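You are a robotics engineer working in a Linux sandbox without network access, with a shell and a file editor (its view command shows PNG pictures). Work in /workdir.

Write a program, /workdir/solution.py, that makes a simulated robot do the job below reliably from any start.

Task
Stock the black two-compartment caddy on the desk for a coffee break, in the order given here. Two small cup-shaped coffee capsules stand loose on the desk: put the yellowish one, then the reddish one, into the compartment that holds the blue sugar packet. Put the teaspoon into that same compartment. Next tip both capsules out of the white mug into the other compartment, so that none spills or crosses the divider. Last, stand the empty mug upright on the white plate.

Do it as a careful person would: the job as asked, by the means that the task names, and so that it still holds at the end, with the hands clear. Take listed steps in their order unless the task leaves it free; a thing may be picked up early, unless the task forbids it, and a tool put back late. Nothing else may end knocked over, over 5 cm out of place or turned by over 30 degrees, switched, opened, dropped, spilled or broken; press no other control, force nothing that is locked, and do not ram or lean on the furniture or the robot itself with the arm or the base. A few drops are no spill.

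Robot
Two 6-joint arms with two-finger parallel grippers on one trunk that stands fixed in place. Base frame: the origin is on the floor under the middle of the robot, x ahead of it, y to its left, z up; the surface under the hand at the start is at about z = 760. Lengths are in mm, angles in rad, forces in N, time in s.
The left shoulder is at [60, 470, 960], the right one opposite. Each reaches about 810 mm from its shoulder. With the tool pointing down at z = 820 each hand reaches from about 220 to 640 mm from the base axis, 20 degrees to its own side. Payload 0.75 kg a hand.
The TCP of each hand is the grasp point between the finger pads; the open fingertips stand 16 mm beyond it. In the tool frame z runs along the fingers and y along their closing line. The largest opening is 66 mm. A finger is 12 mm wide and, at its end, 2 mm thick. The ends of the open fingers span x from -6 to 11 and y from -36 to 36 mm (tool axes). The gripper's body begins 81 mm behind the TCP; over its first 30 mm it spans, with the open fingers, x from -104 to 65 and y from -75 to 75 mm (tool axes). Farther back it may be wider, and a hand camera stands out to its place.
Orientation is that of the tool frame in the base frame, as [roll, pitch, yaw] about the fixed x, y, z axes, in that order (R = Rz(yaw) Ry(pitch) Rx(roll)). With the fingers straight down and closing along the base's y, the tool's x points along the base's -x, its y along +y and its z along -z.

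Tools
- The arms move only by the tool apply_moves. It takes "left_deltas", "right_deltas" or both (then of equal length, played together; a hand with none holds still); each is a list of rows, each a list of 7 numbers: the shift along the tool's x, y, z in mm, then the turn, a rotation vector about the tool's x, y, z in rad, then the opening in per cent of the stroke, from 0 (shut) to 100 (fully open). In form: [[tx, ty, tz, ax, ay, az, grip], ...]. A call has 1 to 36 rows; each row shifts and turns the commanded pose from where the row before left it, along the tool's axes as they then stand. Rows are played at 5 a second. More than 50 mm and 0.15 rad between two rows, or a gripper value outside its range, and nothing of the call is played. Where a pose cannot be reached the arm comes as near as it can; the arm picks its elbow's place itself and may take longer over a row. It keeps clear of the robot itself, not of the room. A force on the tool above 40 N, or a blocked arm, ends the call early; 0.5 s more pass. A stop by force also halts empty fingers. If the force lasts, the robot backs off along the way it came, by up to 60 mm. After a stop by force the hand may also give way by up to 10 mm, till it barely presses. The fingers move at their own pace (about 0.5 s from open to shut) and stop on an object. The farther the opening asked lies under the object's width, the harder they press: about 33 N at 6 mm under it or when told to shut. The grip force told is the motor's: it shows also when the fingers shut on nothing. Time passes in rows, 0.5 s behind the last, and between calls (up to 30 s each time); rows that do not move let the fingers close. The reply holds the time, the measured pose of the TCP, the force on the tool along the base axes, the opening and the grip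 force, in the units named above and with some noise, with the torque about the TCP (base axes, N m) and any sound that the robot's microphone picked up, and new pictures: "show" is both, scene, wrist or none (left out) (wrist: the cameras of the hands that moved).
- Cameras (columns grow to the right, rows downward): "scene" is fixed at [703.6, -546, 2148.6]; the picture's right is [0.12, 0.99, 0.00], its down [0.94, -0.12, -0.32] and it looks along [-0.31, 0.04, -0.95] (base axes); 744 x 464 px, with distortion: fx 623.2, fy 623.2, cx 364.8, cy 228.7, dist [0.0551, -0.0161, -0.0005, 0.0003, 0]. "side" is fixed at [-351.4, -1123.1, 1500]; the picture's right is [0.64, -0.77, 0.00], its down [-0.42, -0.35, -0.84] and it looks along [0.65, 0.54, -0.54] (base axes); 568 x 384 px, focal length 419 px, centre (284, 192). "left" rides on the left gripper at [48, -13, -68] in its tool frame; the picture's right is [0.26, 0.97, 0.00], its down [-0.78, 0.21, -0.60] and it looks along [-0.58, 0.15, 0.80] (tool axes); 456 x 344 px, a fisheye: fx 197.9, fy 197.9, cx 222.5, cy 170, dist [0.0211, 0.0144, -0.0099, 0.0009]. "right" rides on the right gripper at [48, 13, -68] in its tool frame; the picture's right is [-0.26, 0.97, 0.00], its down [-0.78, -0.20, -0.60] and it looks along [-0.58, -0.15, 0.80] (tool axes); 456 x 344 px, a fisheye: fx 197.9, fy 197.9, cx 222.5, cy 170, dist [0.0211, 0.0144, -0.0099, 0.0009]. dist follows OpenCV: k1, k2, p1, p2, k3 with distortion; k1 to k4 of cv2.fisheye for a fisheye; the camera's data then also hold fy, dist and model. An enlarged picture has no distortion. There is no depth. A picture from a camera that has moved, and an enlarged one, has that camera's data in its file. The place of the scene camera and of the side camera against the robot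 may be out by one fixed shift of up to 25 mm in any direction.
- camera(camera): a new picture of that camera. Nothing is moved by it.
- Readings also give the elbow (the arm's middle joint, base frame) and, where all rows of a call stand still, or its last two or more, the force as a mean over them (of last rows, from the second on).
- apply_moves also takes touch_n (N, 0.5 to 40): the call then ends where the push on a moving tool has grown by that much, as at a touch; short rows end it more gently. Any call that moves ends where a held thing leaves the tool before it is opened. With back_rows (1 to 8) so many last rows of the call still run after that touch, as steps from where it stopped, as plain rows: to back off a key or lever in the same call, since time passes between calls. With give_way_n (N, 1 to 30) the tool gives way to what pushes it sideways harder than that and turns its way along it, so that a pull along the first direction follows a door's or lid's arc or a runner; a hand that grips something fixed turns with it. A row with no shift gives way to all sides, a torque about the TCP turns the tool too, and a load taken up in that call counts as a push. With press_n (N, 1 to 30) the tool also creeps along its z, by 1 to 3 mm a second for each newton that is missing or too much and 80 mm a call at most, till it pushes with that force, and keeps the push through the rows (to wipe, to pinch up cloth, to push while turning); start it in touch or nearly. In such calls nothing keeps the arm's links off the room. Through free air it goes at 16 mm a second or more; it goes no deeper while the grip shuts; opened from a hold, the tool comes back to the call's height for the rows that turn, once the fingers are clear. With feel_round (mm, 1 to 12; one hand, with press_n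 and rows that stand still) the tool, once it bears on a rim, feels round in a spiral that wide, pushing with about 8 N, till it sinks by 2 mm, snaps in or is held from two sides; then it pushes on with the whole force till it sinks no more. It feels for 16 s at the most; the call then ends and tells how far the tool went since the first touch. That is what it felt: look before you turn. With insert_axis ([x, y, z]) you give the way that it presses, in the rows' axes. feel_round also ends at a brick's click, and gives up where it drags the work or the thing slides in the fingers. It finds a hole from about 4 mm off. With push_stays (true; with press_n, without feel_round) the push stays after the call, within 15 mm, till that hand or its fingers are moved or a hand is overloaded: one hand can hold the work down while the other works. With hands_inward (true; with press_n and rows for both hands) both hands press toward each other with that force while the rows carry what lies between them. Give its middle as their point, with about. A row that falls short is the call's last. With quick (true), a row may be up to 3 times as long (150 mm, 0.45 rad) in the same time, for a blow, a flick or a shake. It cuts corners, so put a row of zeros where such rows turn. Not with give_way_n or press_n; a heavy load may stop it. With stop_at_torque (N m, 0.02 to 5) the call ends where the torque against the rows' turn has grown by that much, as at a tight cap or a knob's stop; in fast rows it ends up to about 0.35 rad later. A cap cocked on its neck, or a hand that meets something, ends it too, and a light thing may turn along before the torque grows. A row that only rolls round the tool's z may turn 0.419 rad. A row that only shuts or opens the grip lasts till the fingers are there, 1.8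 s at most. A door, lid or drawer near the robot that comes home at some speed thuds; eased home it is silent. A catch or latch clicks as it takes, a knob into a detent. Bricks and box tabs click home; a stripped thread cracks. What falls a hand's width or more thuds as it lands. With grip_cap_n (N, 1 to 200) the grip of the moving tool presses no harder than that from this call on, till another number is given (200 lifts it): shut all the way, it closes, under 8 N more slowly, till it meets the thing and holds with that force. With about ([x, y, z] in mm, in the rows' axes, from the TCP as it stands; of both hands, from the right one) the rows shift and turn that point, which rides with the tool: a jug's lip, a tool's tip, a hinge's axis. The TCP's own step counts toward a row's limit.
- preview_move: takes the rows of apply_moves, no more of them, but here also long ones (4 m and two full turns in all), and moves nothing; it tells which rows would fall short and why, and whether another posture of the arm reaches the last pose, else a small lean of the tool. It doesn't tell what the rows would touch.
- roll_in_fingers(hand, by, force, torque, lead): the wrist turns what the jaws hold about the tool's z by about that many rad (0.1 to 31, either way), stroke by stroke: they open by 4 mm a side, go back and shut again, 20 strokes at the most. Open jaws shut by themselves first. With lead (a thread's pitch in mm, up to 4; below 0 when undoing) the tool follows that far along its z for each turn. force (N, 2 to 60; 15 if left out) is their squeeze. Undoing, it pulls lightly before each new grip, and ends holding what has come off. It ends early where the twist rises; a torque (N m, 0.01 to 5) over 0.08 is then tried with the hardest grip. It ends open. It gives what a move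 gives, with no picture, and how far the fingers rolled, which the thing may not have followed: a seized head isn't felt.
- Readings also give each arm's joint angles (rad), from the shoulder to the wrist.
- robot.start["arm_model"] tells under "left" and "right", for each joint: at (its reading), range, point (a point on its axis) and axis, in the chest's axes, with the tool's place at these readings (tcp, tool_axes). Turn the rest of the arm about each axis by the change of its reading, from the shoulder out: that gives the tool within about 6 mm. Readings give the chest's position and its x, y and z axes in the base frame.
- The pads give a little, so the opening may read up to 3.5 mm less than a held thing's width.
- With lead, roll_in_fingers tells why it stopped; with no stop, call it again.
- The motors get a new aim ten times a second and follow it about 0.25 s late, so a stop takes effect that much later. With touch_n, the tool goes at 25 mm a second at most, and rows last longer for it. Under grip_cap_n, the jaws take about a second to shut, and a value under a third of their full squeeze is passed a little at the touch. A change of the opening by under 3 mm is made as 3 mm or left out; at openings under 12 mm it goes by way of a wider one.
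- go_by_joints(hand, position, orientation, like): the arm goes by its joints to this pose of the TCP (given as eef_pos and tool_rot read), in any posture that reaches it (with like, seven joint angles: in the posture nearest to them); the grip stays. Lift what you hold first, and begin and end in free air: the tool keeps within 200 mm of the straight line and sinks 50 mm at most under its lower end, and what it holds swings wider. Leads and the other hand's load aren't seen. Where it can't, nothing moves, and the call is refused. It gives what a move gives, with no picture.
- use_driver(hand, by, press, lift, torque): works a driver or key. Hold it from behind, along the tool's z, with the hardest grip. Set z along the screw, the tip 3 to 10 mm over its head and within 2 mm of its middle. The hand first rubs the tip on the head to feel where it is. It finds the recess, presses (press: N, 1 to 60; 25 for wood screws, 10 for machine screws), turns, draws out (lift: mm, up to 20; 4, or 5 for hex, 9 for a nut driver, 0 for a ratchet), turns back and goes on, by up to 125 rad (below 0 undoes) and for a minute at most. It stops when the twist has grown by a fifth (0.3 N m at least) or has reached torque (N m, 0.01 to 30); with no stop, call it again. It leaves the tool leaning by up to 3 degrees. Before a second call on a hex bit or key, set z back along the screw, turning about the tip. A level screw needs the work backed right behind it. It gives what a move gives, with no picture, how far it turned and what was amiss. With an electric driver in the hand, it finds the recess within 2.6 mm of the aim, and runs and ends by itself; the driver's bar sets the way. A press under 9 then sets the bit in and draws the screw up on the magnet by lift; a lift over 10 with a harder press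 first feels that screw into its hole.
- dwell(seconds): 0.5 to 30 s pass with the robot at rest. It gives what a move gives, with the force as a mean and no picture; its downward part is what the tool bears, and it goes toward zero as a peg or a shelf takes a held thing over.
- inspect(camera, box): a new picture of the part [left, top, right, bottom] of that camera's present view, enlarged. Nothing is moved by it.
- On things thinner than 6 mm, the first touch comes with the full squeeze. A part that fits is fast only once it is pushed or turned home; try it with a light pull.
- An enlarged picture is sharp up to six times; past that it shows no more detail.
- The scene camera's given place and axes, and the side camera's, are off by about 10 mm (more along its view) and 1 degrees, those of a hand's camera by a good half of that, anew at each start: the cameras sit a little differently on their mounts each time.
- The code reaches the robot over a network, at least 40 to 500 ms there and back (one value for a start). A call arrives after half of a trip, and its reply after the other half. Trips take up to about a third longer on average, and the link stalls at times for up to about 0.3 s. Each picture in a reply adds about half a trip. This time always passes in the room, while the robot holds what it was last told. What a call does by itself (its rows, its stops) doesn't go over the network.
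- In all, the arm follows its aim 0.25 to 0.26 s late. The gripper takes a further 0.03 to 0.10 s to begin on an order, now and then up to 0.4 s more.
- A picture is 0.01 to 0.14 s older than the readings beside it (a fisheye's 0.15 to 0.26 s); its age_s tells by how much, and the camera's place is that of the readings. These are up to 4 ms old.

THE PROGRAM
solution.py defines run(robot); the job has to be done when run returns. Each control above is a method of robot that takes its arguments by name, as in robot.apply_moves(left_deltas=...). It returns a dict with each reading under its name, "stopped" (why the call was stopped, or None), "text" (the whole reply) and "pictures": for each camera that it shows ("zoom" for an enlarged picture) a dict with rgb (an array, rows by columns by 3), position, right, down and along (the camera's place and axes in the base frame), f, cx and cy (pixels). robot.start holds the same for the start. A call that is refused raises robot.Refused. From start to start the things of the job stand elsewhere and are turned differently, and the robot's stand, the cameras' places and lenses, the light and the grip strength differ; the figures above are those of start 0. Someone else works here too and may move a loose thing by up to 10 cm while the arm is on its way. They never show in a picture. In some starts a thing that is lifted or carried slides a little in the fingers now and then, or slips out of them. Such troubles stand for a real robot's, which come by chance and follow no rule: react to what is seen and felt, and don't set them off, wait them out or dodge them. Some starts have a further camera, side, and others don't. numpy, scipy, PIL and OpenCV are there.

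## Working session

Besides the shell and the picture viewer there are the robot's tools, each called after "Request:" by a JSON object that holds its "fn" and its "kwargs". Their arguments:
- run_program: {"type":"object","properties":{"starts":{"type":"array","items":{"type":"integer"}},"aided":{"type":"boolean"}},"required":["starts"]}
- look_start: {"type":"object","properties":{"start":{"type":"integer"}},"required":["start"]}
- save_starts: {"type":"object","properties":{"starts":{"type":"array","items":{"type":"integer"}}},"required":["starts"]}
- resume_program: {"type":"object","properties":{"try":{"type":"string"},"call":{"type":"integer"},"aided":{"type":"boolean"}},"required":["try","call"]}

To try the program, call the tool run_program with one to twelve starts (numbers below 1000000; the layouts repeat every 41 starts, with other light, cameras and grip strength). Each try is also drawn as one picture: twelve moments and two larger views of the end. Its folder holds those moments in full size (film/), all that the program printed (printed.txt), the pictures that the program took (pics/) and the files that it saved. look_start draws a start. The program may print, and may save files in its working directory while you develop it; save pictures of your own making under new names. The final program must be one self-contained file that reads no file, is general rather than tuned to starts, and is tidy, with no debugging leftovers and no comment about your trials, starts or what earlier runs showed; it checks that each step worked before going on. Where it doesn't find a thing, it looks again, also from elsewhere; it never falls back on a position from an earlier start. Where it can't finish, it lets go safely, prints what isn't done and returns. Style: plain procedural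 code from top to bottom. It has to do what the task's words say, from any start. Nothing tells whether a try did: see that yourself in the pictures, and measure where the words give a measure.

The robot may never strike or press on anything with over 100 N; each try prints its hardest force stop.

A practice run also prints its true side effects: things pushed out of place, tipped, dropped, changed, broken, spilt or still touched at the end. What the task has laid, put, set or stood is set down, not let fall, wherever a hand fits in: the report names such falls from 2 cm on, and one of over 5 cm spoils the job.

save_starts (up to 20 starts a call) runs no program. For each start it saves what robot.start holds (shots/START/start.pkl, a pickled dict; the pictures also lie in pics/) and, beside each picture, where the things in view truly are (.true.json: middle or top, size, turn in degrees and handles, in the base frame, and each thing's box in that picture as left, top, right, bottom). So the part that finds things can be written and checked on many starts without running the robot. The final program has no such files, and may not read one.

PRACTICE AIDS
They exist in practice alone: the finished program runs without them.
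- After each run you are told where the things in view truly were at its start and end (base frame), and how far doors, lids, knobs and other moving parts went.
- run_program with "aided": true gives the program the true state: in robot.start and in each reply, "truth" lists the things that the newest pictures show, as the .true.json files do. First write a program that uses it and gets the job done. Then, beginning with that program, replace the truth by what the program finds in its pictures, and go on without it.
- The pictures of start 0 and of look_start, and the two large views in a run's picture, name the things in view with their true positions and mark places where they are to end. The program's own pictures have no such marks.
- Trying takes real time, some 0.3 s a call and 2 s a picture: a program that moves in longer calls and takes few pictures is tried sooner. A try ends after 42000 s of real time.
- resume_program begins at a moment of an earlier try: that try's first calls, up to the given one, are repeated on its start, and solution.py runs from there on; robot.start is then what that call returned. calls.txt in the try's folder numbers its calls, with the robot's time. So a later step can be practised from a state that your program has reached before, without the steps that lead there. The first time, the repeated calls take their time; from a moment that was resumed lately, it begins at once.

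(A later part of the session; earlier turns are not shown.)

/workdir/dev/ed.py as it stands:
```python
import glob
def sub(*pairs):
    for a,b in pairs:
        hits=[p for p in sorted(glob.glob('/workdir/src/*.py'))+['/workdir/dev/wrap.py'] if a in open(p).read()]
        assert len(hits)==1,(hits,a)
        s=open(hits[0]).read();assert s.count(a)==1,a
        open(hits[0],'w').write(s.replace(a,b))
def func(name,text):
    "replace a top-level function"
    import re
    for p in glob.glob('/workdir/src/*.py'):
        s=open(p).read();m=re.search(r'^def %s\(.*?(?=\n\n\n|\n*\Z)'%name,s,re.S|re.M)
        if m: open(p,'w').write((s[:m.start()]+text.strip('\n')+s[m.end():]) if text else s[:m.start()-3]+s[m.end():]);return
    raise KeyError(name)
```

View /workdir/runs/052_start180/film.png

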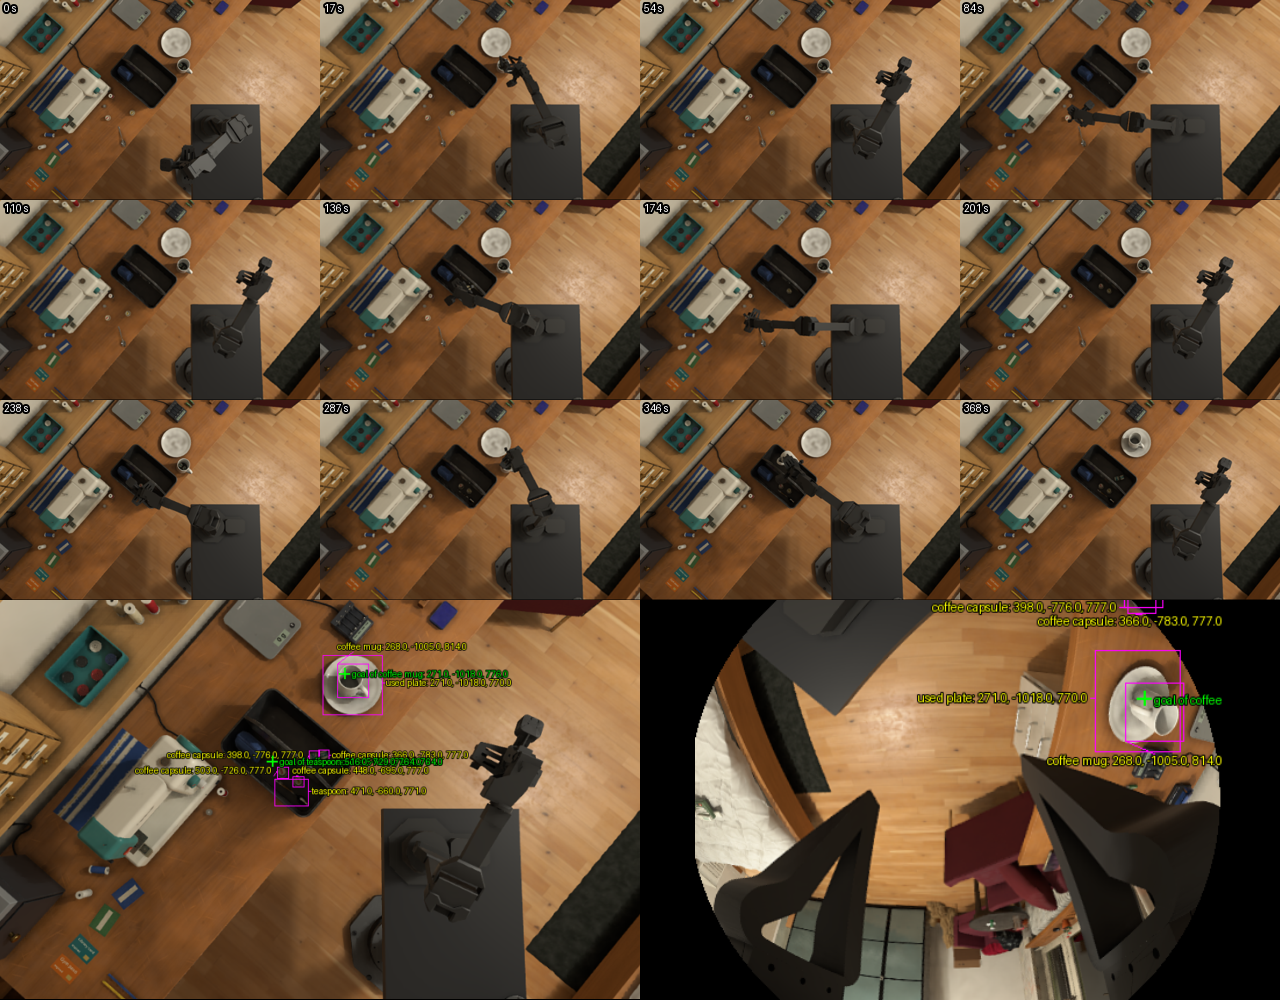

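```bash
cd /workdir && sed -n 215,400p src/20_vision.py; cat build.sh; python - <<'E'
import ast,re
s=open('/workdir/dev/sol.py').read();t=ast.parse(s)
names=[n.name for n in t.body if isinstance(n,(ast.FunctionDef,ast.ClassDef))]+[x.id for n in t.body if isinstance(n,ast.Assign) for x in ast.walk(n.targets[0]) if isinstance(x,ast.Name)]
print('unused',[n for n in names if len(re.findall(r'\b%s\b'%n,s))<2])
for f in ast.walk(t):
    if isinstance(f,ast.FunctionDef):
        st={x.id for x in ast.walk(f) if isinstance(x,ast.Name) and isinstance(x.ctx,ast.Store)}|{a.arg for a in f.args.args}
        ld={x.id for x in ast.walk(f) if isinstance(x,ast.Name) and isinstance(x.ctx,ast.Load)}
        if st-ld-{'_'}: print(f.name,st-ld-{'_'})
E
```

```text
        bright = np.roll(pale, rim, (0, 1))
        stands_out = (0.7 * ramp(bright - np.roll(pale, outer, (0, 1)), 0, 0.3)
                      + 0.3 * ramp(bright - np.roll(pale, inner, (0, 1)), 0, 0.2))
        score = score + stands_out * np.roll(view["white"] * view["seen"], rim, (0, 1)) / 16
    score, spot = best_place(view, cv2.GaussianBlur(score, (0, 0), 0.7) * near(view, centre, half), 0)
    yaws = np.radians(np.arange(0, 360, 3))
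    a = np.linspace(-0.8, 1.3, 12)
    image, rise = edge_image(cam, "mug", 0.7), 0
    for side, weight in ((-14, 1), (-4, -1), (4, -1), (14, 1)):
        arc = xyz(42 + 29.5 * np.cos(a), side, 52 + 30 * np.sin(a))
        rise = rise + weight * sample(image, project(cam, placed(spot, arc @ turn(2, -yaws))))
    spot[2] = yaws[np.argmax(np.clip(rise, -0.2, 0.5).sum(1) + 0.2 * rise.sum(1))]
    return score, spot


def spot_thing(cam, name, centre, half):
    """Rough place of the caddy, the plate or the mug within `half` of `centre`: (score, spot)."""
    if name == "mug":
        return spot_mug(cam, centre, half)
    yaws = np.radians(np.arange(-90, 90, 4)) if name == "caddy" else [0.0]
    _, spot = spot_large(cam, name, centre, half, yaws, centre if np.max(half) < 300 else cam["position"])
    return spot_large(cam, name, spot, 40, yaws, spot)


# ---------------------------------------------------------------- fitting outlines to edges

def off_plate(spots):
    """How far the mug is from the plate's middle."""
    return apart(spots["mug"], spots["plate"]) if "plate" in spots else np.inf


def standing(spots, name, points):
    """Points of a large thing in the base frame; the mug may stand on the plate."""
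    return placed(spots[name], points) + PLATE_WELL * UP * (name == "mug" and off_plate(spots) < PLATE_RADIUS)


def expected_edges(cam, spots, name):
    """Points of a thing's outline that should show against the background: (own frame, pixels, normals).
    In front of the plate the mug shows by the near side of its mouth."""
    eye = local(spots[name], cam["position"])
    loops = [outline(eye, part, 5.0 if name == "mug" else 9.0) for part in SHAPES[name]]
    outer = sum(map(len, loops))
    if name == "mug" and off_plate(spots) < PLATE_RADIUS:
        loops.append(ring(MUG_BORE, MUG_HEIGHT - 1, 72))
    ahead = np.vstack([np.roll(loop, -1, 0) for loop in loops])
    points = (np.vstack(loops) + ahead) / 2
    pixels = project(cam, standing(spots, name, points))
    tangent = project(cam, standing(spots, name, ahead)) - pixels
    normals = tangent[:, ::-1] * [1, -1] / (np.linalg.norm(tangent, axis=1, keepdims=True) + 1e-9)
    view = open_view(cam)
    things = covered(cam, [standing(spots, n, part) for n in SHAPES if n in spots for part in SHAPES[n]])
    keep = np.r_[sample(things, pixels + 3 * normals)[:outer] < 0.01, points[outer:, :2] @ eye[:2] > 0]
    keep &= (sample(view, pixels + 3 * normals) > 0.99) & (sample(view, pixels - 3 * normals) > 0.99)
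    return points[keep], pixels[keep], normals[keep]


def edge_image(cam, name, blur):
    """An image whose values rise from the thing to the wood round it."""
    r, _, b = np.moveaxis(cam["rgb"].astype(np.float32), -1, 0)
    image = r - 0.5 * b if name == "caddy" else 0.3 * r - b
    return cv2.GaussianBlur(image, (0, 0), blur) / float(np.percentile(r, 80) + 10)


def find_edges(cam, spots, name, reach):
    """The edges found within `reach` pixels of a thing's expected outline: (name, points, pixels, normals)."""
    points, pixels, normals = expected_edges(cam, spots, name)
    if len(points) == 0:
        return name, points, pixels, normals
    steps = np.arange(-reach - 1, reach + 1.1, 0.25)
    profile = sample(edge_image(cam, name, 0.7), pixels[:, None] + steps[:, None] * normals[:, None])
    slope = ndimage.gaussian_filter1d(profile, 2.5, axis=1, order=1, mode="nearest") * 4
    best = np.argmax(slope * (1 - 0.3 * (steps / (reach + 1)) ** 2), 1)
    keep = (slope[np.arange(len(best)), best] > 0.025) & (np.abs(steps[best]) <= reach)
    return name, points[keep], (pixels + steps[best, None] * normals)[keep], normals[keep]


def misfit(cam, spots, edges):
    """Distances in pixels between found edges and the outlines."""
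    return np.concatenate([np.sum((project(cam, standing(spots, name, points)) - pixels) * normals, 1)
                           for name, points, pixels, normals in edges])


def solve(residuals, start, spread, scale):
    """Robust least squares for values that are expected within `spread` of zero."""
    def weighed(x):
        r = residuals(x * spread) / scale
        return np.r_[np.sign(r) * np.sqrt(np.log1p(r * r)), 2 * x]
    return least_squares(weighed, start / spread, max_nfev=25, ftol=1e-4, diff_step=None).x * spread


def align(cam, spots):
    """Turn and shift a hand camera till the large things' outlines lie on their edges."""
    tries = np.radians(np.mgrid[-11:12:1.5, -11:12:1.5, -12:13:2].reshape(3, -1).T)
    score = np.zeros(len(tries))
    for name in SHAPES:
        points, _, normals = expected_edges(cam, spots, name)
        if len(points):
            image, view = edge_image(cam, name, 2.0), open_view(cam)
            rays = placed(spots[name], points[::2]) - cam["position"]
            pixels = project(cam, cam["position"] + rays @ spin(tries))
            outer, inner = pixels + 4 * normals[::2], pixels - 4 * normals[::2]
            rise = np.clip(sample(image, outer) - sample(image, inner), -0.1, 0.3)
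            score += np.sum(rise * sample(view, outer) * sample(view, inner), 1)
    change = np.r_[0, 0, 0, tries[np.argmax(score)]]
    for reach in (10, 6, 3):
        edges = [find_edges(nudged(cam, change), spots, name, reach) for name in SHAPES]
        change = solve(lambda x: misfit(nudged(cam, x), spots, edges), change,
                       np.array([30, 30, 30, 0.15, 0.15, 0.15]), reach / 4)
    return nudged(cam, change)


ERROR_SPREAD = {
    "scene": np.r_[15, 15, 25, np.radians([1, 1, 1])],
    "left": np.r_[np.radians([1.2, 0.7, 0.7, 4, 2, 4]), 6, 6, 6, np.radians([0.6, 0.6, 0.6])],
}
ERROR_SPREAD["right"] = ERROR_SPREAD["left"]
SPOT_SPREAD = np.array([100, 100, 0.5])


def adjust(world, shots, edges, sources, names, scale):
    """Fit the errors of the given cameras and the places of the given things to all the edges."""
    errors, spots = world["errors"], world["spots"]
    spread = [ERROR_SPREAD[s] for s in sources] + [SPOT_SPREAD] * len(names)

    def unpack(x):
        values = np.split(x, np.cumsum([len(s) for s in spread]))
        return ({**errors, **dict(zip(sources, values))},
                {**spots, **{n: spots[n] + v for n, v in zip(names, values[len(sources):])}})

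    def residuals(x):
        new_errors, new_spots = unpack(x)
        return np.concatenate([misfit(corrected(s, new_errors), new_spots, e) for s, e in zip(shots, edges)])

    start = np.concatenate([errors[s] for s in sources] + [np.zeros(3)] * len(names))
    world["errors"], world["spots"] = unpack(solve(residuals, start, np.concatenate(spread), scale))


def refine(world, shots, sources, names, reaches):
    """Search for edges ever closer to the outlines, and fit to them each time."""
    for reach in reaches:
        cams = [corrected(shot, world["errors"]) for shot in shots]
        edges = [[find_edges(cam, world["spots"], name, reach) for name in names] for cam in cams]
        adjust(world, shots, edges, sources, names, max(reach / 4, 0.6))


def agreement(world, shot, name):
    """The share of a thing's visible outline that lies on an edge; low where little of it shows."""
    cam, spots = corrected(shot, world["errors"]), world["spots"]
    return len(find_edges(cam, spots, name, 2.5)[1]) / max(len(expected_edges(cam, spots, name)[0]), 20)


def find_large(world, shot, name, least=0.3):
    """Bring the place of the caddy, the plate or the mug up to date; tells whether the shot shows it.
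    Away from its last place, it has to score more than `least`."""
    last = world["spots"].get(name)
    if last is not None and shot["source"] == "scene" and agreement(world, shot, name) > 0.7:
        return True

    def fitted(spot):
        trial = dict(world, spots={**world["spots"], name: spot})
        refine(trial, [shot], [], [name], (8, 4, 2) if shot["source"] == "scene" else (12, 6, 3))
        return agreement(trial, shot, name), trial["spots"][name]

    found = (0, None) if last is None else fitted(last)
    if found[0] < 0.75:
        window = (np.array([400, 0]), [450, 1200]) if last is None else (last, 200)
        score, spot = spot_thing(corrected(shot, world["errors"]), name, *window)
        if score > least:
            found = max(found, fitted(spot), key=lambda f: f[0])
    if found[0] < 0.55:
        return False
    for inside in [other for other in SMALL if name == "caddy" and stowed(world, other)]:
        spot = world["spots"][inside]
        world["spots"][inside] = np.r_[placed(found[1], local(last, spot))[:2], spot[2] + found[1][2] - last[2]]
    world["spots"][name] = found[1]
    return True
#!/bin/sh
# ./build.sh        -> dev/sol.py and a logging solution.py;  ./build.sh final -> plain solution.py
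cd /workdir; cat src/[0-9]*.py > dev/sol.py
if [ "$1" = final ]; then cp dev/sol.py solution.py; else cat dev/sol.py dev/wrap.py > solution.py; fi
python3 -m py_compile solution.py
unused []
```

```bash
cd /workdir/dev && python - <<'E'
from ed import *
sub((', diff_step=None',''))
E
cd .. && ./build.sh final && cp solution.py keep/final_1.py && grep -n "truth\|open(\|pickle\|print(" solution.py; wc solution.py
```

```text
1580:            print(f"Not done, because {trouble}: " + "; ".join(text for text, *_ in steps[done:]))
1584:        print(f"Not done, because {trouble}: clear the hands")
 1584 10439 80106 solution.py
```

Request:
{"fn": "run_program", "kwargs": {"starts": [195,196,197,198,199,200,201,202,203,204,205,206]}}

```text
start 195: the program ran to its end; ended at 294 s after 124 calls; force stops 0; side effects: none; picture: runs/053_start195/film.png
truly, at the start (base frame, mm): coffee capsule middle [487.0, -541.0, 773.0], turned -172.0 degrees; caddy top [466.0, -797.0, 764.0], turned 142.0 degrees; coffee capsule middle [582.0, -568.0, 773.0], turned 176.0 degrees; teaspoon middle [646.0, -461.0, 767.0], turned -77.0 degrees; coffee mug middle [169.0, -918.0, 807.0], turned 142.0 degrees; caddy top [393.0, -889.0, 764.0], turned 142.0 degrees; coffee capsule middle [197.0, -939.0, 780.0], turned 142.0 degrees; coffee capsule middle [170.0, -918.0, 780.0], turned 142.0 degrees; used plate middle [112.0, -1117.0, 770.0], turned -169.0 degrees
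truly, at the end (base frame, mm): coffee capsule middle [421.0, -781.0, 777.0], turned -123.0 degrees; caddy top [466.0, -797.0, 764.0], turned 142.0 degrees; coffee capsule middle [377.0, -742.0, 777.0], turned -144.0 degrees; teaspoon middle [427.0, -720.0, 771.0], turned 138.0 degrees; coffee mug middle [94.0, -1102.0, 814.0], turned 167.0 degrees; caddy top [393.0, -889.0, 764.0], turned 142.0 degrees; coffee capsule middle [312.0, -871.0, 777.0], turned -41.0 degrees; coffee capsule middle [412.0, -880.0, 777.0], turned -34.0 degrees; used plate middle [112.0, -1117.0, 770.0], turned -169.0 degrees
truly, parts that move: stitch selector turns from 0 (shut) to 70 (open) degrees: 0 at the start, 0 to 0 on the way, 0 at the end; sewing speed dial turns from 0 (shut) to 70 (open) degrees: 0 at the start, 0 to 0 on the way, 0 at the end; charger contact 1 slides from 0 (shut) to 4 (open) mm: -0 at the start, -0 to -0 on the way, -0 at the end; charger contact 2 slides from 0 (shut) to 4 (open) mm: -0 at the start, -0 to -0 on the way, -0 at the end; charger contact 3 slides from 0 (shut) to 4 (open) mm: -0 at the start, -0 to -0 on the way, -0 at the end; handwheel turns from 0 (shut) to 360 (open) degrees: -0 at the start, -0 to -0 on the way, -0 at the end; winder spindle turns from 0 (shut) to 360 (open) degrees: 0 at the start, 0 to 0 on the way, 0 at the end; sewing machine switch turns from 0 (shut) to 20 (open) degrees: -0 at the start, -0 to -0 on the way, -0 at the end

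start 196: the program ran to its end; ended at 381 s after 146 calls; force stops 0; side effects: none; picture: runs/053_start196/film.png
truly, at the start (base frame, mm): coffee capsule middle [475.0, -513.0, 773.0], turned 159.0 degrees; caddy top [527.0, -718.0, 764.0], turned 140.0 degrees; coffee capsule middle [649.0, -615.0, 773.0], turned 88.0 degrees; teaspoon middle [662.0, -483.0, 767.0], turned -106.0 degrees; coffee mug middle [228.0, -832.0, 807.0], turned 140.0 degrees; caddy top [452.0, -808.0, 764.0], turned 140.0 degrees; coffee capsule middle [255.0, -854.0, 780.0], turned 140.0 degrees; coffee capsule middle [228.0, -833.0, 780.0], turned 140.0 degrees; used plate middle [332.0, -1005.0, 770.0], turned 136.0 degrees
truly, at the end (base frame, mm): coffee capsule middle [469.0, -690.0, 777.0], turned 163.0 degrees; caddy top [528.0, -717.0, 764.0], turned 140.0 degrees; coffee capsule middle [419.0, -649.0, 777.0], turned 44.0 degrees; teaspoon middle [487.0, -635.0, 771.0], turned 136.0 degrees; coffee mug middle [337.0, -991.0, 814.0], turned 76.0 degrees; caddy top [453.0, -807.0, 764.0], turned 140.0 degrees; coffee capsule middle [333.0, -726.0, 777.0], turned -96.0 degrees; coffee capsule middle [387.0, -775.0, 777.0], turned 82.0 degrees; used plate middle [332.0, -1005.0, 770.0], turned 136.0 degrees
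truly, parts that move: stitch selector turns from 0 (shut) to 70 (open) degrees: 0 at the start, 0 to 0 on the way, 0 at the end; charger contact 1 slides from 0 (shut) to 4 (open) mm: -0 at the start, -0 to -0 on the way, -0 at the end; charger contact 2 slides from 0 (shut) to 4 (open) mm: -0 at the start, -0 to -0 on the way, -0 at the end; charger contact 3 slides from 0 (shut) to 4 (open) mm: -0 at the start, -0 to -0 on the way, -0 at the end; charger contact 4 slides from 0 (shut) to 4 (open) mm: -0 at the start, -0 to -0 on the way, -0 at the end; handwheel turns from 0 (shut) to 360 (open) degrees: -0 at the start, -0 to -0 on the way, -0 at the end; winder spindle turns from 0 (shut) to 360 (open) degrees: 0 at the start, 0 to 0 on the way, 0 at the end; sewing speed dial turns from 0 (shut) to 70 (open) degrees: 0 at the start, 0 to 0 on the way, 0 at the end

start 197: the program ran to its end; ended at 337 s after 146 calls; force stops 0; side effects: capsule was dropped, not set down; capsule was dropped, not set down; picture: runs/053_start197/film.png
truly, at the start (base frame, mm): coffee capsule middle [433.0, -356.0, 773.0], turned 3.0 degrees; caddy top [433.0, -461.0, 764.0], turned 176.0 degrees; coffee capsule middle [413.0, -266.0, 773.0], turned 1.0 degrees; teaspoon middle [376.0, -198.0, 767.0], turned -178.0 degrees; coffee mug middle [255.0, -727.0, 807.0], turned 176.0 degrees; coffee capsule middle [289.0, -730.0, 780.0], turned 176.0 degrees; coffee capsule middle [256.0, -727.0, 780.0], turned 176.0 degrees; used plate middle [430.0, -817.0, 770.0], turned 176.0 degrees; sharpener crank middle [394.0, 492.0, 801.0], turned to 0.0 degrees (shut 0.0, open 360.0); shavings drawer middle [384.0, 547.0, 780.0], slid to 0.0 (shut 0.0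, open 60.0); blunt pencil middle [398.0, 415.0, 763.0], turned 176.0 degrees; stitch selector middle [582.0, -283.0, 965.0], turned to 0.0 degrees (shut 0.0, open 70.0); blunt pencil middle [396.0, 391.0, 763.0], turned 175.0 degrees; winder spindle middle [656.0, -286.0, 1033.0], turned to 0.0 degrees (shut 0.0, open 360.0)
truly, at the end (base frame, mm): coffee capsule middle [381.0, -472.0, 777.0], turned -6.0 degrees; caddy top [433.0, -461.0, 764.0], turned 176.0 degrees; coffee capsule middle [321.0, -463.0, 777.0], turned 24.0 degrees; teaspoon middle [360.0, -432.0, 771.0], turned -179.0 degrees; coffee mug middle [420.0, -818.0, 814.0], turned 164.0 degrees; caddy top [424.0, -577.0, 764.0], turned 176.0 degrees; coffee capsule middle [491.0, -554.0, 777.0], turned -91.0 degrees; coffee capsule middle [573.0, -552.0, 777.0], turned 140.0 degrees; used plate middle [430.0, -817.0, 770.0], turned 176.0 degrees
truly, parts that move: sharpener crank turns from 0 (shut) to 360 (open) degrees: 0 at the start, 0 to 0 on the way, 0 at the end; shavings drawer slides from 0 (shut) to 60 (open) mm: 0 at the start, 0 to 0 on the way, 0 at the end; stitch selector turns from 0 (shut) to 70 (open) degrees: 0 at the start, 0 to 0 on the way, 0 at the end; winder spindle turns from 0 (shut) to 360 (open) degrees: 0 at the start, 0 to 0 on the way, 0 at the end; handwheel turns from 0 (shut) to 360 (open) degrees: -0 at the start, -0 to -0 on the way, -0 at the end; sewing speed dial turns from 0 (shut) to 70 (open) degrees: 0 at the start, 0 to 0 on the way, 0 at the end; sewing machine switch turns from 0 (shut) to 20 (open) degrees: -0 at the start, -0 to -0 on the way, -0 at the end; sewing start key slides from 0 (shut) to 3 (open) mm: -0 at the start, -0 to -0 on the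 way, -0 at the end

start 198: the program ran to its end; ended at 381 s after 148 calls; force stops 0; side effects: none; picture: runs/053_start198/film.png
truly, at the start (base frame, mm): coffee capsule middle [303.0, 125.0, 773.0], turned 138.0 degrees; caddy top [452.0, 9.0, 764.0], turned -175.0 degrees; coffee capsule middle [464.0, 276.0, 773.0], turned 129.0 degrees; teaspoon middle [355.0, 299.0, 767.0], turned -122.0 degrees; coffee mug middle [320.0, -283.0, 807.0], turned -175.0 degrees; caddy top [463.0, -108.0, 764.0], turned -175.0 degrees; coffee capsule middle [355.0, -279.0, 780.0], turned -175.0 degrees; coffee capsule middle [321.0, -283.0, 780.0], turned -175.0 degrees; used plate middle [487.0, -368.0, 770.0], turned -175.0 degrees; sewing start key middle [559.0, 482.0, 950.0], slid to -0.0 (shut 0.0, open 3.0); presser foot lever middle [598.0, 533.0, 965.0], turned to 0.1 degrees (shut 0.0, open 50.0); needle bar middle [590.0, 485.0, 898.0], slid to 0.3 (shut 0.0, open 22.0); presser bar middle [608.0, 487.0, 892.0], slid to 0.0 (shut 0.0, open 16.0); bobbin cover middle [548.0, 481.0, 830.0], slid to 0.0 (shut 0.0, open 28.0); stitch selector middle [570.0, 209.0, 965.0], turned to 0.0 degrees (shut 0.0, open 70.0); wound bobbin middle [559.0, 482.0, 822.0], turned -175.0 degrees
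truly, at the end (base frame, mm): coffee capsule middle [375.0, -11.0, 777.0], turned -178.0 degrees; caddy top [452.0, 9.0, 764.0], turned -175.0 degrees; coffee capsule middle [428.0, 15.0, 777.0], turned 49.0 degrees; teaspoon middle [366.0, 20.0, 771.0], turned -154.0 degrees; coffee mug middle [471.0, -372.0, 814.0], turned 180.0 degrees; caddy top [463.0, -107.0, 764.0], turned -175.0 degrees; coffee capsule middle [319.0, -122.0, 777.0], turned -4.0 degrees; coffee capsule middle [360.0, -150.0, 777.0], turned 68.0 degrees; used plate middle [487.0, -368.0, 770.0], turned -175.0 degrees; sewing start key middle [559.0, 482.0, 950.0], slid to -0.0 (shut 0.0, open 3.0); presser foot lever middle [598.0, 533.0, 965.0], turned to 0.1 degrees (shut 0.0, open 50.0); needle bar middle [590.0, 485.0, 898.0], slid to 0.3 (shut 0.0, open 22.0); presser bar middle [608.0, 487.0, 892.0], slid to 0.0 (shut 0.0, open 16.0); bobbin cover middle [548.0, 481.0, 830.0], slid to 0.0 (shut 0.0, open 28.0); ink pad middle [441.0, -754.0, 766.0], turned -85.0 degrees; wound bobbin middle [559.0, 482.0, 822.0], turned -175.0 degrees
truly, parts that move: sewing start key slides from 0 (shut) to 3 (open) mm: -0 at the start, -0 to -0 on the way, -0 at the end; presser foot lever turns from 0 (shut) to 50 (open) degrees: 0.1 at the start, 0.1 to 0.1 on the way, 0.1 at the end; needle bar slides from 0 (shut) to 22 (open) mm: 0.3 at the start, 0.3 to 0.3 on the way, 0.3 at the end; presser bar slides from 0 (shut) to 16 (open) mm: 0 at the start, 0 to 0 on the way, 0 at the end; bobbin cover slides from 0 (shut) to 28 (open) mm: 0 at the start, 0 to 0 on the way, 0 at the end; stitch selector turns from 0 (shut) to 70 (open) degrees: 0 at the start, 0 to 0 on the way, 0 at the end; sewing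 speed dial turns from 0 (shut) to 70 (open) degrees: 0 at the start, 0 to 0 on the way, 0 at the end; winder spindle turns from 0 (shut) to 360 (open) degrees: 0 at the start, 0 to 0 on the way, 0 at the end

start 199: the program ran to its end; ended at 314 s after 133 calls; force stops 0; side effects: none; picture: runs/053_start199/film.png
truly, at the start (base frame, mm): coffee capsule middle [584.0, -491.0, 773.0], turned -153.0 degrees; caddy top [541.0, -703.0, 764.0], turned 129.0 degrees; coffee capsule middle [621.0, -640.0, 773.0], turned 127.0 degrees; teaspoon middle [677.0, -444.0, 767.0], turned 104.0 degrees; coffee mug middle [225.0, -757.0, 807.0], turned 129.0 degrees; caddy top [450.0, -777.0, 764.0], turned 129.0 degrees; coffee capsule middle [248.0, -784.0, 780.0], turned 129.0 degrees; coffee capsule middle [226.0, -758.0, 780.0], turned 129.0 degrees; used plate middle [248.0, -943.0, 770.0], turned 129.0 degrees
truly, at the end (base frame, mm): coffee capsule middle [486.0, -659.0, 777.0], turned 150.0 degrees; caddy top [541.0, -703.0, 764.0], turned 129.0 degrees; coffee capsule middle [469.0, -604.0, 777.0], turned 66.0 degrees; teaspoon middle [539.0, -664.0, 771.0], turned 131.0 degrees; coffee mug middle [236.0, -929.0, 814.0], turned 122.0 degrees; caddy top [451.0, -777.0, 764.0], turned 129.0 degrees; coffee capsule middle [370.0, -706.0, 777.0], turned -89.0 degrees; coffee capsule middle [423.0, -759.0, 777.0], turned -6.0 degrees; used plate middle [248.0, -943.0, 770.0], turned 129.0 degrees
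truly, parts that move: stitch selector turns from 0 (shut) to 70 (open) degrees: 0 at the start, 0 to 0 on the way, 0 at the end; sewing speed dial turns from 0 (shut) to 70 (open) degrees: 0 at the start, 0 to 0 on the way, 0 at the end; sewing machine switch turns from 0 (shut) to 20 (open) degrees: -0 at the start, -0 to -0 on the way, -0 at the end; handwheel turns from 0 (shut) to 360 (open) degrees: -0 at the start, -0 to -0 on the way, -0 at the end; winder spindle turns from 0 (shut) to 360 (open) degrees: 0 at the start, 0 to 0 on the way, 0 at the end; charger contact 1 slides from 0 (shut) to 4 (open) mm: -0 at the start, -0 to -0 on the way, -0 at the end; charger contact 2 slides from 0 (shut) to 4 (open) mm: -0 at the start, -0 to -0 on the way, -0 at the end; charger contact 3 slides from 0 (shut) to 4 (open) mm: -0 at the start, -0 to -0 on the way, -0 at the end

start 200: the program ran to its end; ended at 277 s after 123 calls; force stops 0; side effects: none; picture: runs/053_start200/film.png
truly, at the start (base frame, mm): coffee capsule middle [448.0, -264.0, 773.0], turned 89.0 degrees; caddy top [440.0, -472.0, 764.0], turned 177.0 degrees; coffee capsule middle [425.0, -352.0, 773.0], turned -12.0 degrees; teaspoon middle [277.0, -282.0, 767.0], turned -77.0 degrees; coffee mug middle [266.0, -741.0, 807.0], turned 177.0 degrees; caddy top [433.0, -589.0, 764.0], turned 177.0 degrees; coffee capsule middle [301.0, -743.0, 780.0], turned 177.0 degrees; coffee capsule middle [267.0, -741.0, 780.0], turned 177.0 degrees; used plate middle [418.0, -850.0, 770.0], turned 177.0 degrees; sharpener crank middle [385.0, 480.0, 801.0], turned to 0.0 degrees (shut 0.0, open 360.0); shavings drawer middle [375.0, 535.0, 780.0], slid to 0.0 (shut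 0.0, open 60.0); blunt pencil middle [391.0, 404.0, 763.0], turned 177.0 degrees; blunt pencil middle [390.0, 379.0, 763.0], turned 176.0 degrees; stitch selector middle [586.0, -292.0, 965.0], turned to 0.0 degrees (shut 0.0, open 70.0)
truly, at the end (base frame, mm): coffee capsule middle [370.0, -482.0, 777.0], turned 55.0 degrees; caddy top [440.0, -472.0, 764.0], turned 177.0 degrees; coffee capsule middle [313.0, -461.0, 777.0], turned -3.0 degrees; teaspoon middle [350.0, -442.0, 771.0], turned -2.0 degrees; coffee mug middle [408.0, -849.0, 814.0], turned 161.0 degrees; caddy top [433.0, -589.0, 764.0], turned 177.0 degrees; coffee capsule middle [539.0, -601.0, 777.0], turned 134.0 degrees; coffee capsule middle [578.0, -587.0, 777.0], turned -123.0 degrees; used plate middle [418.0, -850.0, 770.0], turned 177.0 degrees; sharpener crank middle [385.0, 480.0, 801.0], turned to 0.0 degrees (shut 0.0, open 360.0); shavings drawer middle [375.0, 535.0, 780.0], slid to 0.0 (shut 0.0, open 60.0); blunt pencil middle [391.0, 404.0, 763.0], turned 177.0 degrees; blunt pencil middle [390.0, 379.0, 763.0], turned 176.0 degrees
truly, parts that move: sharpener crank turns from 0 (shut) to 360 (open) degrees: 0 at the start, 0 to 0 on the way, 0 at the end; shavings drawer slides from 0 (shut) to 60 (open) mm: 0 at the start, 0 to 0 on the way, 0 at the end; stitch selector turns from 0 (shut) to 70 (open) degrees: 0 at the start, 0 to 0 on the way, 0 at the end; sewing speed dial turns from 0 (shut) to 70 (open) degrees: 0 at the start, 0 to 0 on the way, 0 at the end; winder spindle turns from 0 (shut) to 360 (open) degrees: 0 at the start, 0 to 0 on the way, 0 at the end; handwheel turns from 0 (shut) to 360 (open) degrees: -0 at the start, -0 to -0 on the way, -0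 at the end; sewing machine switch turns from 0 (shut) to 20 (open) degrees: -0 at the start, -0 to -0 on the way, -0 at the end; charger contact 1 slides from 0 (shut) to 4 (open) mm: -0 at the start, -0 to -0 on the way, -0 at the end

start 201: the program ran to its end; ended at 317 s after 120 calls; force stops 0; side effects: none; picture: runs/053_start201/film.png
truly, at the start (base frame, mm): coffee capsule middle [550.0, -483.0, 773.0], turned -90.0 degrees; caddy top [540.0, -698.0, 764.0], turned 141.0 degrees; coffee capsule middle [687.0, -577.0, 773.0], turned -33.0 degrees; teaspoon middle [707.0, -378.0, 767.0], turned 16.0 degrees; coffee mug middle [241.0, -813.0, 807.0], turned 141.0 degrees; caddy top [466.0, -788.0, 764.0], turned 141.0 degrees; coffee capsule middle [268.0, -835.0, 780.0], turned 141.0 degrees; coffee capsule middle [242.0, -813.0, 780.0], turned 141.0 degrees; used plate middle [300.0, -990.0, 770.0], turned 141.0 degrees
truly, at the end (base frame, mm): coffee capsule middle [482.0, -672.0, 777.0], turned -67.0 degrees; caddy top [540.0, -698.0, 764.0], turned 141.0 degrees; coffee capsule middle [438.0, -624.0, 777.0], turned -126.0 degrees; teaspoon middle [487.0, -627.0, 771.0], turned -41.0 degrees; coffee mug middle [296.0, -970.0, 814.0], turned 94.0 degrees; caddy top [466.0, -788.0, 764.0], turned 141.0 degrees; coffee capsule middle [396.0, -775.0, 777.0], turned -178.0 degrees; coffee capsule middle [367.0, -681.0, 777.0], turned -60.0 degrees; used plate middle [300.0, -990.0, 770.0], turned 141.0 degrees
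truly, parts that move: charger contact 2 slides from 0 (shut) to 4 (open) mm: -0 at the start, -0 to -0 on the way, -0 at the end; charger contact 3 slides from 0 (shut) to 4 (open) mm: -0 at the start, -0 to -0 on the way, -0 at the end; charger contact 4 slides from 0 (shut) to 4 (open) mm: -0 at the start, -0 to -0 on the way, -0 at the end; letter scale tare button slides from 0 (shut) to 2 (open) mm: -0 at the start, -0 to -0 on the way, -0 at the end; handwheel turns from 0 (shut) to 360 (open) degrees: -0 at the start, -0 to -0 on the way, -0 at the end; stitch selector turns from 0 (shut) to 70 (open) degrees: 0 at the start, 0 to 0 on the way, 0 at the end; winder spindle turns from 0 (shut) to 360 (open) degrees: 0 at the start, 0 to 0 on the way, 0 at the end; sewing speed dial turns from 0 (shut) to 70 (open) degrees: 0 at the start, 0 to 0 on the way, 0 at the end

start 202: the program ran to its end; ended at 349 s after 150 calls; force stops 0; side effects: none; picture: runs/053_start202/film.png
truly, at the start (base frame, mm): coffee capsule middle [299.0, 199.0, 773.0], turned 7.0 degrees; caddy top [448.0, 12.0, 764.0], turned -175.0 degrees; coffee capsule middle [400.0, 176.0, 773.0], turned 21.0 degrees; teaspoon middle [306.0, 282.0, 767.0], turned 167.0 degrees; coffee mug middle [312.0, -278.0, 807.0], turned -175.0 degrees; caddy top [457.0, -105.0, 764.0], turned -175.0 degrees; coffee capsule middle [347.0, -276.0, 780.0], turned -175.0 degrees; coffee capsule middle [313.0, -278.0, 780.0], turned -175.0 degrees; used plate middle [511.0, -318.0, 770.0], turned -10.0 degrees; sewing start key middle [560.0, 484.0, 950.0], slid to -0.0 (shut 0.0, open 3.0); presser foot lever middle [600.0, 534.0, 965.0], turned to 0.1 degrees (shut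 0.0, open 50.0); needle bar middle [591.0, 486.0, 898.0], slid to 0.3 (shut 0.0, open 22.0); bobbin cover middle [549.0, 483.0, 830.0], slid to 0.0 (shut 0.0, open 28.0); stitch selector middle [568.0, 210.0, 965.0], turned to 0.0 degrees (shut 0.0, open 70.0); wound bobbin middle [560.0, 484.0, 822.0], turned -175.0 degrees; presser foot middle [600.0, 487.0, 848.0], slid to -0.0 (shut 0.0, open 6.0)
truly, at the end (base frame, mm): coffee capsule middle [374.0, -7.0, 777.0], turned 141.0 degrees; caddy top [448.0, 12.0, 764.0], turned -176.0 degrees; coffee capsule middle [434.0, 16.0, 777.0], turned 72.0 degrees; teaspoon middle [368.0, 31.0, 771.0], turned -174.0 degrees; coffee mug middle [495.0, -322.0, 814.0], turned -178.0 degrees; caddy top [456.0, -104.0, 764.0], turned -176.0 degrees; coffee capsule middle [405.0, -116.0, 777.0], turned 30.0 degrees; coffee capsule middle [383.0, -142.0, 777.0], turned -103.0 degrees; used plate middle [511.0, -318.0, 770.0], turned -10.0 degrees; sewing start key middle [560.0, 484.0, 950.0], slid to -0.0 (shut 0.0, open 3.0); needle bar middle [591.0, 486.0, 898.0], slid to 0.3 (shut 0.0, open 22.0); ink pad middle [428.0, -751.0, 766.0], turned -85.0 degrees; bobbin cover middle [549.0, 483.0, 830.0], slid to 0.0 (shut 0.0, open 28.0)
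truly, parts that move: sewing start key slides from 0 (shut) to 3 (open) mm: -0 at the start, -0 to -0 on the way, -0 at the end; presser foot lever turns from 0 (shut) to 50 (open) degrees: 0.1 at the start, 0.1 to 0.1 on the way, 0.1 at the end; needle bar slides from 0 (shut) to 22 (open) mm: 0.3 at the start, 0.3 to 0.3 on the way, 0.3 at the end; bobbin cover slides from 0 (shut) to 28 (open) mm: 0 at the start, 0 to 0 on the way, 0 at the end; stitch selector turns from 0 (shut) to 70 (open) degrees: 0 at the start, 0 to 0 on the way, 0 at the end; presser foot slides from 0 (shut) to 6 (open) mm: -0 at the start, -0 to -0 on the way, -0 at the end; handwheel turns from 0 (shut) to 360 (open) degrees: -0 at the start, -0 to -0 on the way, -0 at the end; sewing speed dial turns from 0 (shut) to 70 (open) degrees: 0 at the start, 0 to 0 on the way, 0 at the end

start 203: the program ran to its end; ended at 295 s after 121 calls; force stops 0; side effects: none; picture: runs/053_start203/film.png
truly, at the start (base frame, mm): coffee capsule middle [579.0, -481.0, 773.0], turned 36.0 degrees; caddy top [495.0, -698.0, 764.0], turned 134.0 degrees; coffee capsule middle [510.0, -536.0, 773.0], turned 35.0 degrees; teaspoon middle [660.0, -391.0, 767.0], turned 7.0 degrees; coffee mug middle [186.0, -779.0, 807.0], turned 134.0 degrees; caddy top [412.0, -780.0, 764.0], turned 134.0 degrees; coffee capsule middle [210.0, -804.0, 780.0], turned 134.0 degrees; coffee capsule middle [186.0, -779.0, 780.0], turned 134.0 degrees; used plate middle [255.0, -974.0, 770.0], turned 139.0 degrees
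truly, at the end (base frame, mm): coffee capsule middle [437.0, -662.0, 777.0], turned 36.0 degrees; caddy top [496.0, -698.0, 764.0], turned 134.0 degrees; coffee capsule middle [403.0, -608.0, 777.0], turned 54.0 degrees; teaspoon middle [452.0, -617.0, 771.0], turned -47.0 degrees; coffee mug middle [252.0, -956.0, 814.0], turned 107.0 degrees; caddy top [412.0, -780.0, 764.0], turned 134.0 degrees; coffee capsule middle [382.0, -728.0, 777.0], turned 87.0 degrees; coffee capsule middle [319.0, -662.0, 777.0], turned 146.0 degrees; used plate middle [255.0, -974.0, 770.0], turned 139.0 degrees
truly, parts that move: stitch selector turns from 0 (shut) to 70 (open) degrees: 0 at the start, 0 to 0 on the way, 0 at the end; sewing speed dial turns from 0 (shut) to 70 (open) degrees: 0 at the start, 0 to 0 on the way, 0 at the end; sewing machine switch turns from 0 (shut) to 20 (open) degrees: -0 at the start, -0 to -0 on the way, -0 at the end; handwheel turns from 0 (shut) to 360 (open) degrees: -0 at the start, -0 to -0 on the way, -0 at the end; charger contact 1 slides from 0 (shut) to 4 (open) mm: -0 at the start, -0 to -0 on the way, -0 at the end; charger contact 2 slides from 0 (shut) to 4 (open) mm: -0 at the start, -0 to -0 on the way, -0 at the end; charger contact 3 slides from 0 (shut) to 4 (open) mm: -0 at the start, -0 to -0 on the way, -0 at the end; charger contact 4 slides from 0 (shut) to 4 (open) mm: -0 at the start, -0 to -0 on the way, -0 at the end

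start 204: the program ran to its end; ended at 356 s after 148 calls; force stops 0; side effects: none; picture: runs/053_start204/film.png
truly, at the start (base frame, mm): coffee capsule middle [242.0, 90.0, 773.0], turned -13.0 degrees; caddy top [418.0, -84.0, 764.0], turned -179.0 degrees; coffee capsule middle [370.0, 82.0, 773.0], turned -48.0 degrees; teaspoon middle [295.0, 179.0, 767.0], turned -14.0 degrees; coffee mug middle [263.0, -365.0, 807.0], turned -179.0 degrees; caddy top [419.0, -201.0, 764.0], turned -179.0 degrees; coffee capsule middle [298.0, -364.0, 780.0], turned -179.0 degrees; coffee capsule middle [264.0, -365.0, 780.0], turned -179.0 degrees; used plate middle [448.0, -436.0, 770.0], turned -89.0 degrees; sewing start key middle [561.0, 379.0, 950.0], slid to -0.0 (shut 0.0, open 3.0); presser foot lever middle [604.0, 426.0, 965.0], turned to 0.1 degrees (shut 0.0, open 50.0); bobbin cover middle [550.0, 379.0, 830.0], slid to 0.0 (shut 0.0, open 28.0); carry caddy middle [418.0, -143.0, 865.0], turned -179.0 degrees; wound bobbin middle [561.0, 379.0, 822.0], turned -179.0 degrees; presser foot middle [601.0, 379.0, 848.0], slid to -0.0 (shut 0.0, open 6.0)
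truly, at the end (base frame, mm): coffee capsule middle [333.0, -95.0, 777.0], turned -113.0 degrees; caddy top [414.0, -82.0, 764.0], turned -180.0 degrees; coffee capsule middle [406.0, -100.0, 777.0], turned -35.0 degrees; teaspoon middle [343.0, -61.0, 771.0], turned -179.0 degrees; coffee mug middle [430.0, -436.0, 814.0], turned -176.0 degrees; caddy top [415.0, -199.0, 764.0], turned -180.0 degrees; coffee capsule middle [356.0, -181.0, 777.0], turned -86.0 degrees; coffee capsule middle [305.0, -165.0, 777.0], turned 109.0 degrees; used plate middle [448.0, -436.0, 770.0], turned -89.0 degrees; sewing start key middle [561.0, 379.0, 950.0], slid to -0.0 (shut 0.0, open 3.0); presser foot lever middle [604.0, 426.0, 965.0], turned to 0.1 degrees (shut 0.0, open 50.0); bobbin cover middle [550.0, 379.0, 830.0], slid to 0.0 (shut 0.0, open 28.0); blunt pencil middle [307.0, 761.0, 763.0], turned -180.0 degrees; felt patch middle [520.0, 538.0, 761.0], turned -99.0 degrees; wound bobbin middle [561.0, 379.0, 822.0], turned -179.0 degrees; ink pad middle [347.0, -844.0, 766.0], turned -89.0 degrees
truly, parts that move: sewing start key slides from 0 (shut) to 3 (open) mm: -0 at the start, -0 to -0 on the way, -0 at the end; presser foot lever turns from 0 (shut) to 50 (open) degrees: 0.1 at the start, 0.1 to 0.1 on the way, 0.1 at the end; bobbin cover slides from 0 (shut) to 28 (open) mm: 0 at the start, 0 to 0 on the way, 0 at the end; presser foot slides from 0 (shut) to 6 (open) mm: -0 at the start, -0 to -0 on the way, -0 at the end; charger contact 1 slides from 0 (shut) to 4 (open) mm: -0 at the start, -0 to -0 on the way, -0 at the end; charger contact 2 slides from 0 (shut) to 4 (open) mm: -0 at the start, -0 to -0 on the way, -0 at the end; charger contact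 3 slides from 0 (shut) to 4 (open) mm: -0 at the start, -0 to -0 on the way, -0 at the end; stitch selector turns from 0 (shut) to 70 (open) degrees: 0 at the start, 0 to 0 on the way, 0 at the end

start 205: the program ran to its end; ended at 330 s after 145 calls; force stops 0; side effects: none; picture: runs/053_start205/film.png
truly, at the start (base frame, mm): coffee capsule middle [314.0, -290.0, 773.0], turned 103.0 degrees; caddy top [403.0, -556.0, 764.0], turned 174.0 degrees; coffee capsule middle [386.0, -439.0, 773.0], turned 45.0 degrees; teaspoon middle [444.0, -259.0, 767.0], turned 93.0 degrees; coffee mug middle [218.0, -817.0, 807.0], turned 174.0 degrees; caddy top [391.0, -672.0, 764.0], turned 174.0 degrees; coffee capsule middle [253.0, -821.0, 780.0], turned 174.0 degrees; coffee capsule middle [219.0, -817.0, 780.0], turned 174.0 degrees; used plate middle [366.0, -932.0, 770.0], turned 174.0 degrees; sharpener crank middle [386.0, 398.0, 801.0], turned to 0.0 degrees (shut 0.0, open 360.0); shavings drawer middle [378.0, 453.0, 780.0], slid to 0.0 (shut 0.0, open 60.0); stitch selector middle [556.0, -381.0, 965.0], turned to 0.0 degrees (shut 0.0, open 70.0); blunt pencil middle [389.0, 322.0, 763.0], turned 175.0 degrees; winder spindle middle [631.0, -386.0, 1033.0], turned to 0.0 degrees (shut 0.0, open 360.0); blunt pencil middle [386.0, 297.0, 763.0], turned 174.0 degrees
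truly, at the end (base frame, mm): coffee capsule middle [325.0, -566.0, 777.0], turned -180.0 degrees; caddy top [403.0, -555.0, 764.0], turned 174.0 degrees; coffee capsule middle [389.0, -566.0, 777.0], turned 10.0 degrees; teaspoon middle [328.0, -525.0, 771.0], turned 176.0 degrees; coffee mug middle [362.0, -921.0, 814.0], turned 106.0 degrees; caddy top [391.0, -672.0, 764.0], turned 174.0 degrees; coffee capsule middle [535.0, -703.0, 777.0], turned -56.0 degrees; coffee capsule middle [480.0, -652.0, 777.0], turned 33.0 degrees; used plate middle [366.0, -932.0, 770.0], turned 174.0 degrees; sharpener crank middle [386.0, 398.0, 801.0], turned to 0.0 degrees (shut 0.0, open 360.0); shavings drawer middle [378.0, 453.0, 780.0], slid to 0.0 (shut 0.0, open 60.0); blunt pencil middle [389.0, 322.0, 763.0], turned 175.0 degrees; blunt pencil middle [386.0, 297.0, 763.0], turned 174.0 degrees
truly, parts that move: sharpener crank turns from 0 (shut) to 360 (open) degrees: 0 at the start, 0 to 0 on the way, 0 at the end; shavings drawer slides from 0 (shut) to 60 (open) mm: 0 at the start, 0 to 0 on the way, 0 at the end; stitch selector turns from 0 (shut) to 70 (open) degrees: 0 at the start, 0 to 0 on the way, 0 at the end; winder spindle turns from 0 (shut) to 360 (open) degrees: 0 at the start, 0 to 0 on the way, 0 at the end; sewing speed dial turns from 0 (shut) to 70 (open) degrees: 0 at the start, 0 to 0 on the way, 0 at the end; handwheel turns from 0 (shut) to 360 (open) degrees: -0 at the start, -0 to -0 on the way, -0 at the end; sewing machine switch turns from 0 (shut) to 20 (open) degrees: -0 at the start, -0 to -0 on the way, -0 at the end; charger contact 1 slides from 0 (shut) to 4 (open) mm: -0 at the start, -0 to -0 on the way, -0 at the end

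start 206: the program ran to its end; ended at 415 s after 158 calls; force stops 0; side effects: none; picture: runs/053_start206/film.png
truly, at the start (base frame, mm): coffee capsule middle [605.0, -449.0, 773.0], turned 141.0 degrees; caddy top [553.0, -650.0, 764.0], turned 130.0 degrees; coffee capsule middle [638.0, -564.0, 773.0], turned -3.0 degrees; teaspoon middle [677.0, -369.0, 767.0], turned 160.0 degrees; coffee mug middle [238.0, -710.0, 807.0], turned 130.0 degrees; caddy top [463.0, -726.0, 764.0], turned 130.0 degrees; coffee capsule middle [260.0, -736.0, 780.0], turned 130.0 degrees; coffee capsule middle [239.0, -710.0, 780.0], turned 130.0 degrees; used plate middle [264.0, -895.0, 770.0], turned 130.0 degrees
truly, at the end (base frame, mm): coffee capsule middle [488.0, -596.0, 777.0], turned 152.0 degrees; caddy top [553.0, -650.0, 764.0], turned 130.0 degrees; coffee capsule middle [530.0, -640.0, 777.0], turned -51.0 degrees; teaspoon middle [514.0, -567.0, 771.0], turned 131.0 degrees; coffee mug middle [248.0, -882.0, 814.0], turned 140.0 degrees; caddy top [463.0, -726.0, 764.0], turned 130.0 degrees; coffee capsule middle [428.0, -704.0, 777.0], turned -6.0 degrees; coffee capsule middle [466.0, -680.0, 777.0], turned 44.0 degrees; used plate middle [264.0, -895.0, 770.0], turned 130.0 degrees
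truly, parts that move: stitch selector turns from 0 (shut) to 70 (open) degrees: 0 at the start, 0 to 0 on the way, 0 at the end; sewing speed dial turns from 0 (shut) to 70 (open) degrees: 0 at the start, 0 to 0 on the way, 0 at the end; sewing machine switch turns from 0 (shut) to 20 (open) degrees: -0 at the start, -0 to -0 on the way, -0 at the end; charger contact 1 slides from 0 (shut) to 4 (open) mm: -0 at the start, -0 to -0 on the way, -0 at the end; charger contact 2 slides from 0 (shut) to 4 (open) mm: -0 at the start, -0 to -0 on the way, -0 at the end; charger contact 3 slides from 0 (shut) to 4 (open) mm: -0 at the start, -0 to -0 on the way, -0 at the end; charger contact 4 slides from 0 (shut) to 4 (open) mm: -0 at the start, -0 to -0 on the way, -0 at the end; handwheel turns from 0 (shut) to 360 (open) degrees: -0 at the start, -0 to -0 on the way, -0 at the end
```

```bash
cd /workdir; cat runs/053*/printed.txt; cut -c1-150 runs/053_start197/calls.txt | sed -n '1,3p;100,150p'; cat > solution.py <<'E'
def run(robot):
    robot.dwell(seconds=1)
E
```

```text
1 0.1 s camera
2 6.1 s apply_moves
3 11.4 s apply_moves
100 230.8 s inspect
101 237.0 s apply_moves
102 237.1 s camera
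103 249.4 s apply_moves
104 249.5 s camera
105 251.0 s apply_moves
106 251.1 s camera
107 253.4 s apply_moves
108 255.2 s apply_moves
109 256.7 s apply_moves
110 256.7 s camera
111 259.4 s apply_moves
112 259.5 s camera
113 267.9 s apply_moves
114 267.9 s camera
115 268.1 s camera
116 273.1 s apply_moves
117 274.9 s apply_moves
118 276.7 s apply_moves
119 278.5 s apply_moves
120 280.3 s apply_moves
121 282.1 s apply_moves
122 283.9 s apply_moves
123 289.3 s apply_moves
124 289.4 s camera
125 294.9 s apply_moves
126 295.0 s camera
127 295.2 s camera
128 296.7 s apply_moves
129 298.9 s apply_moves
130 300.5 s apply_moves
131 302.5 s apply_moves
132 302.6 s camera
133 308.0 s apply_moves
134 308.1 s camera
135 308.3 s inspect
136 311.9 s apply_moves
137 312.0 s camera
138 312.1 s inspect
139 318.9 s apply_moves
140 319.0 s camera
141 319.1 s inspect
142 328.3 s apply_moves
143 331.3 s apply_moves
144 331.3 s camera
145 331.5 s inspect
146 336.9 s apply_moves
```

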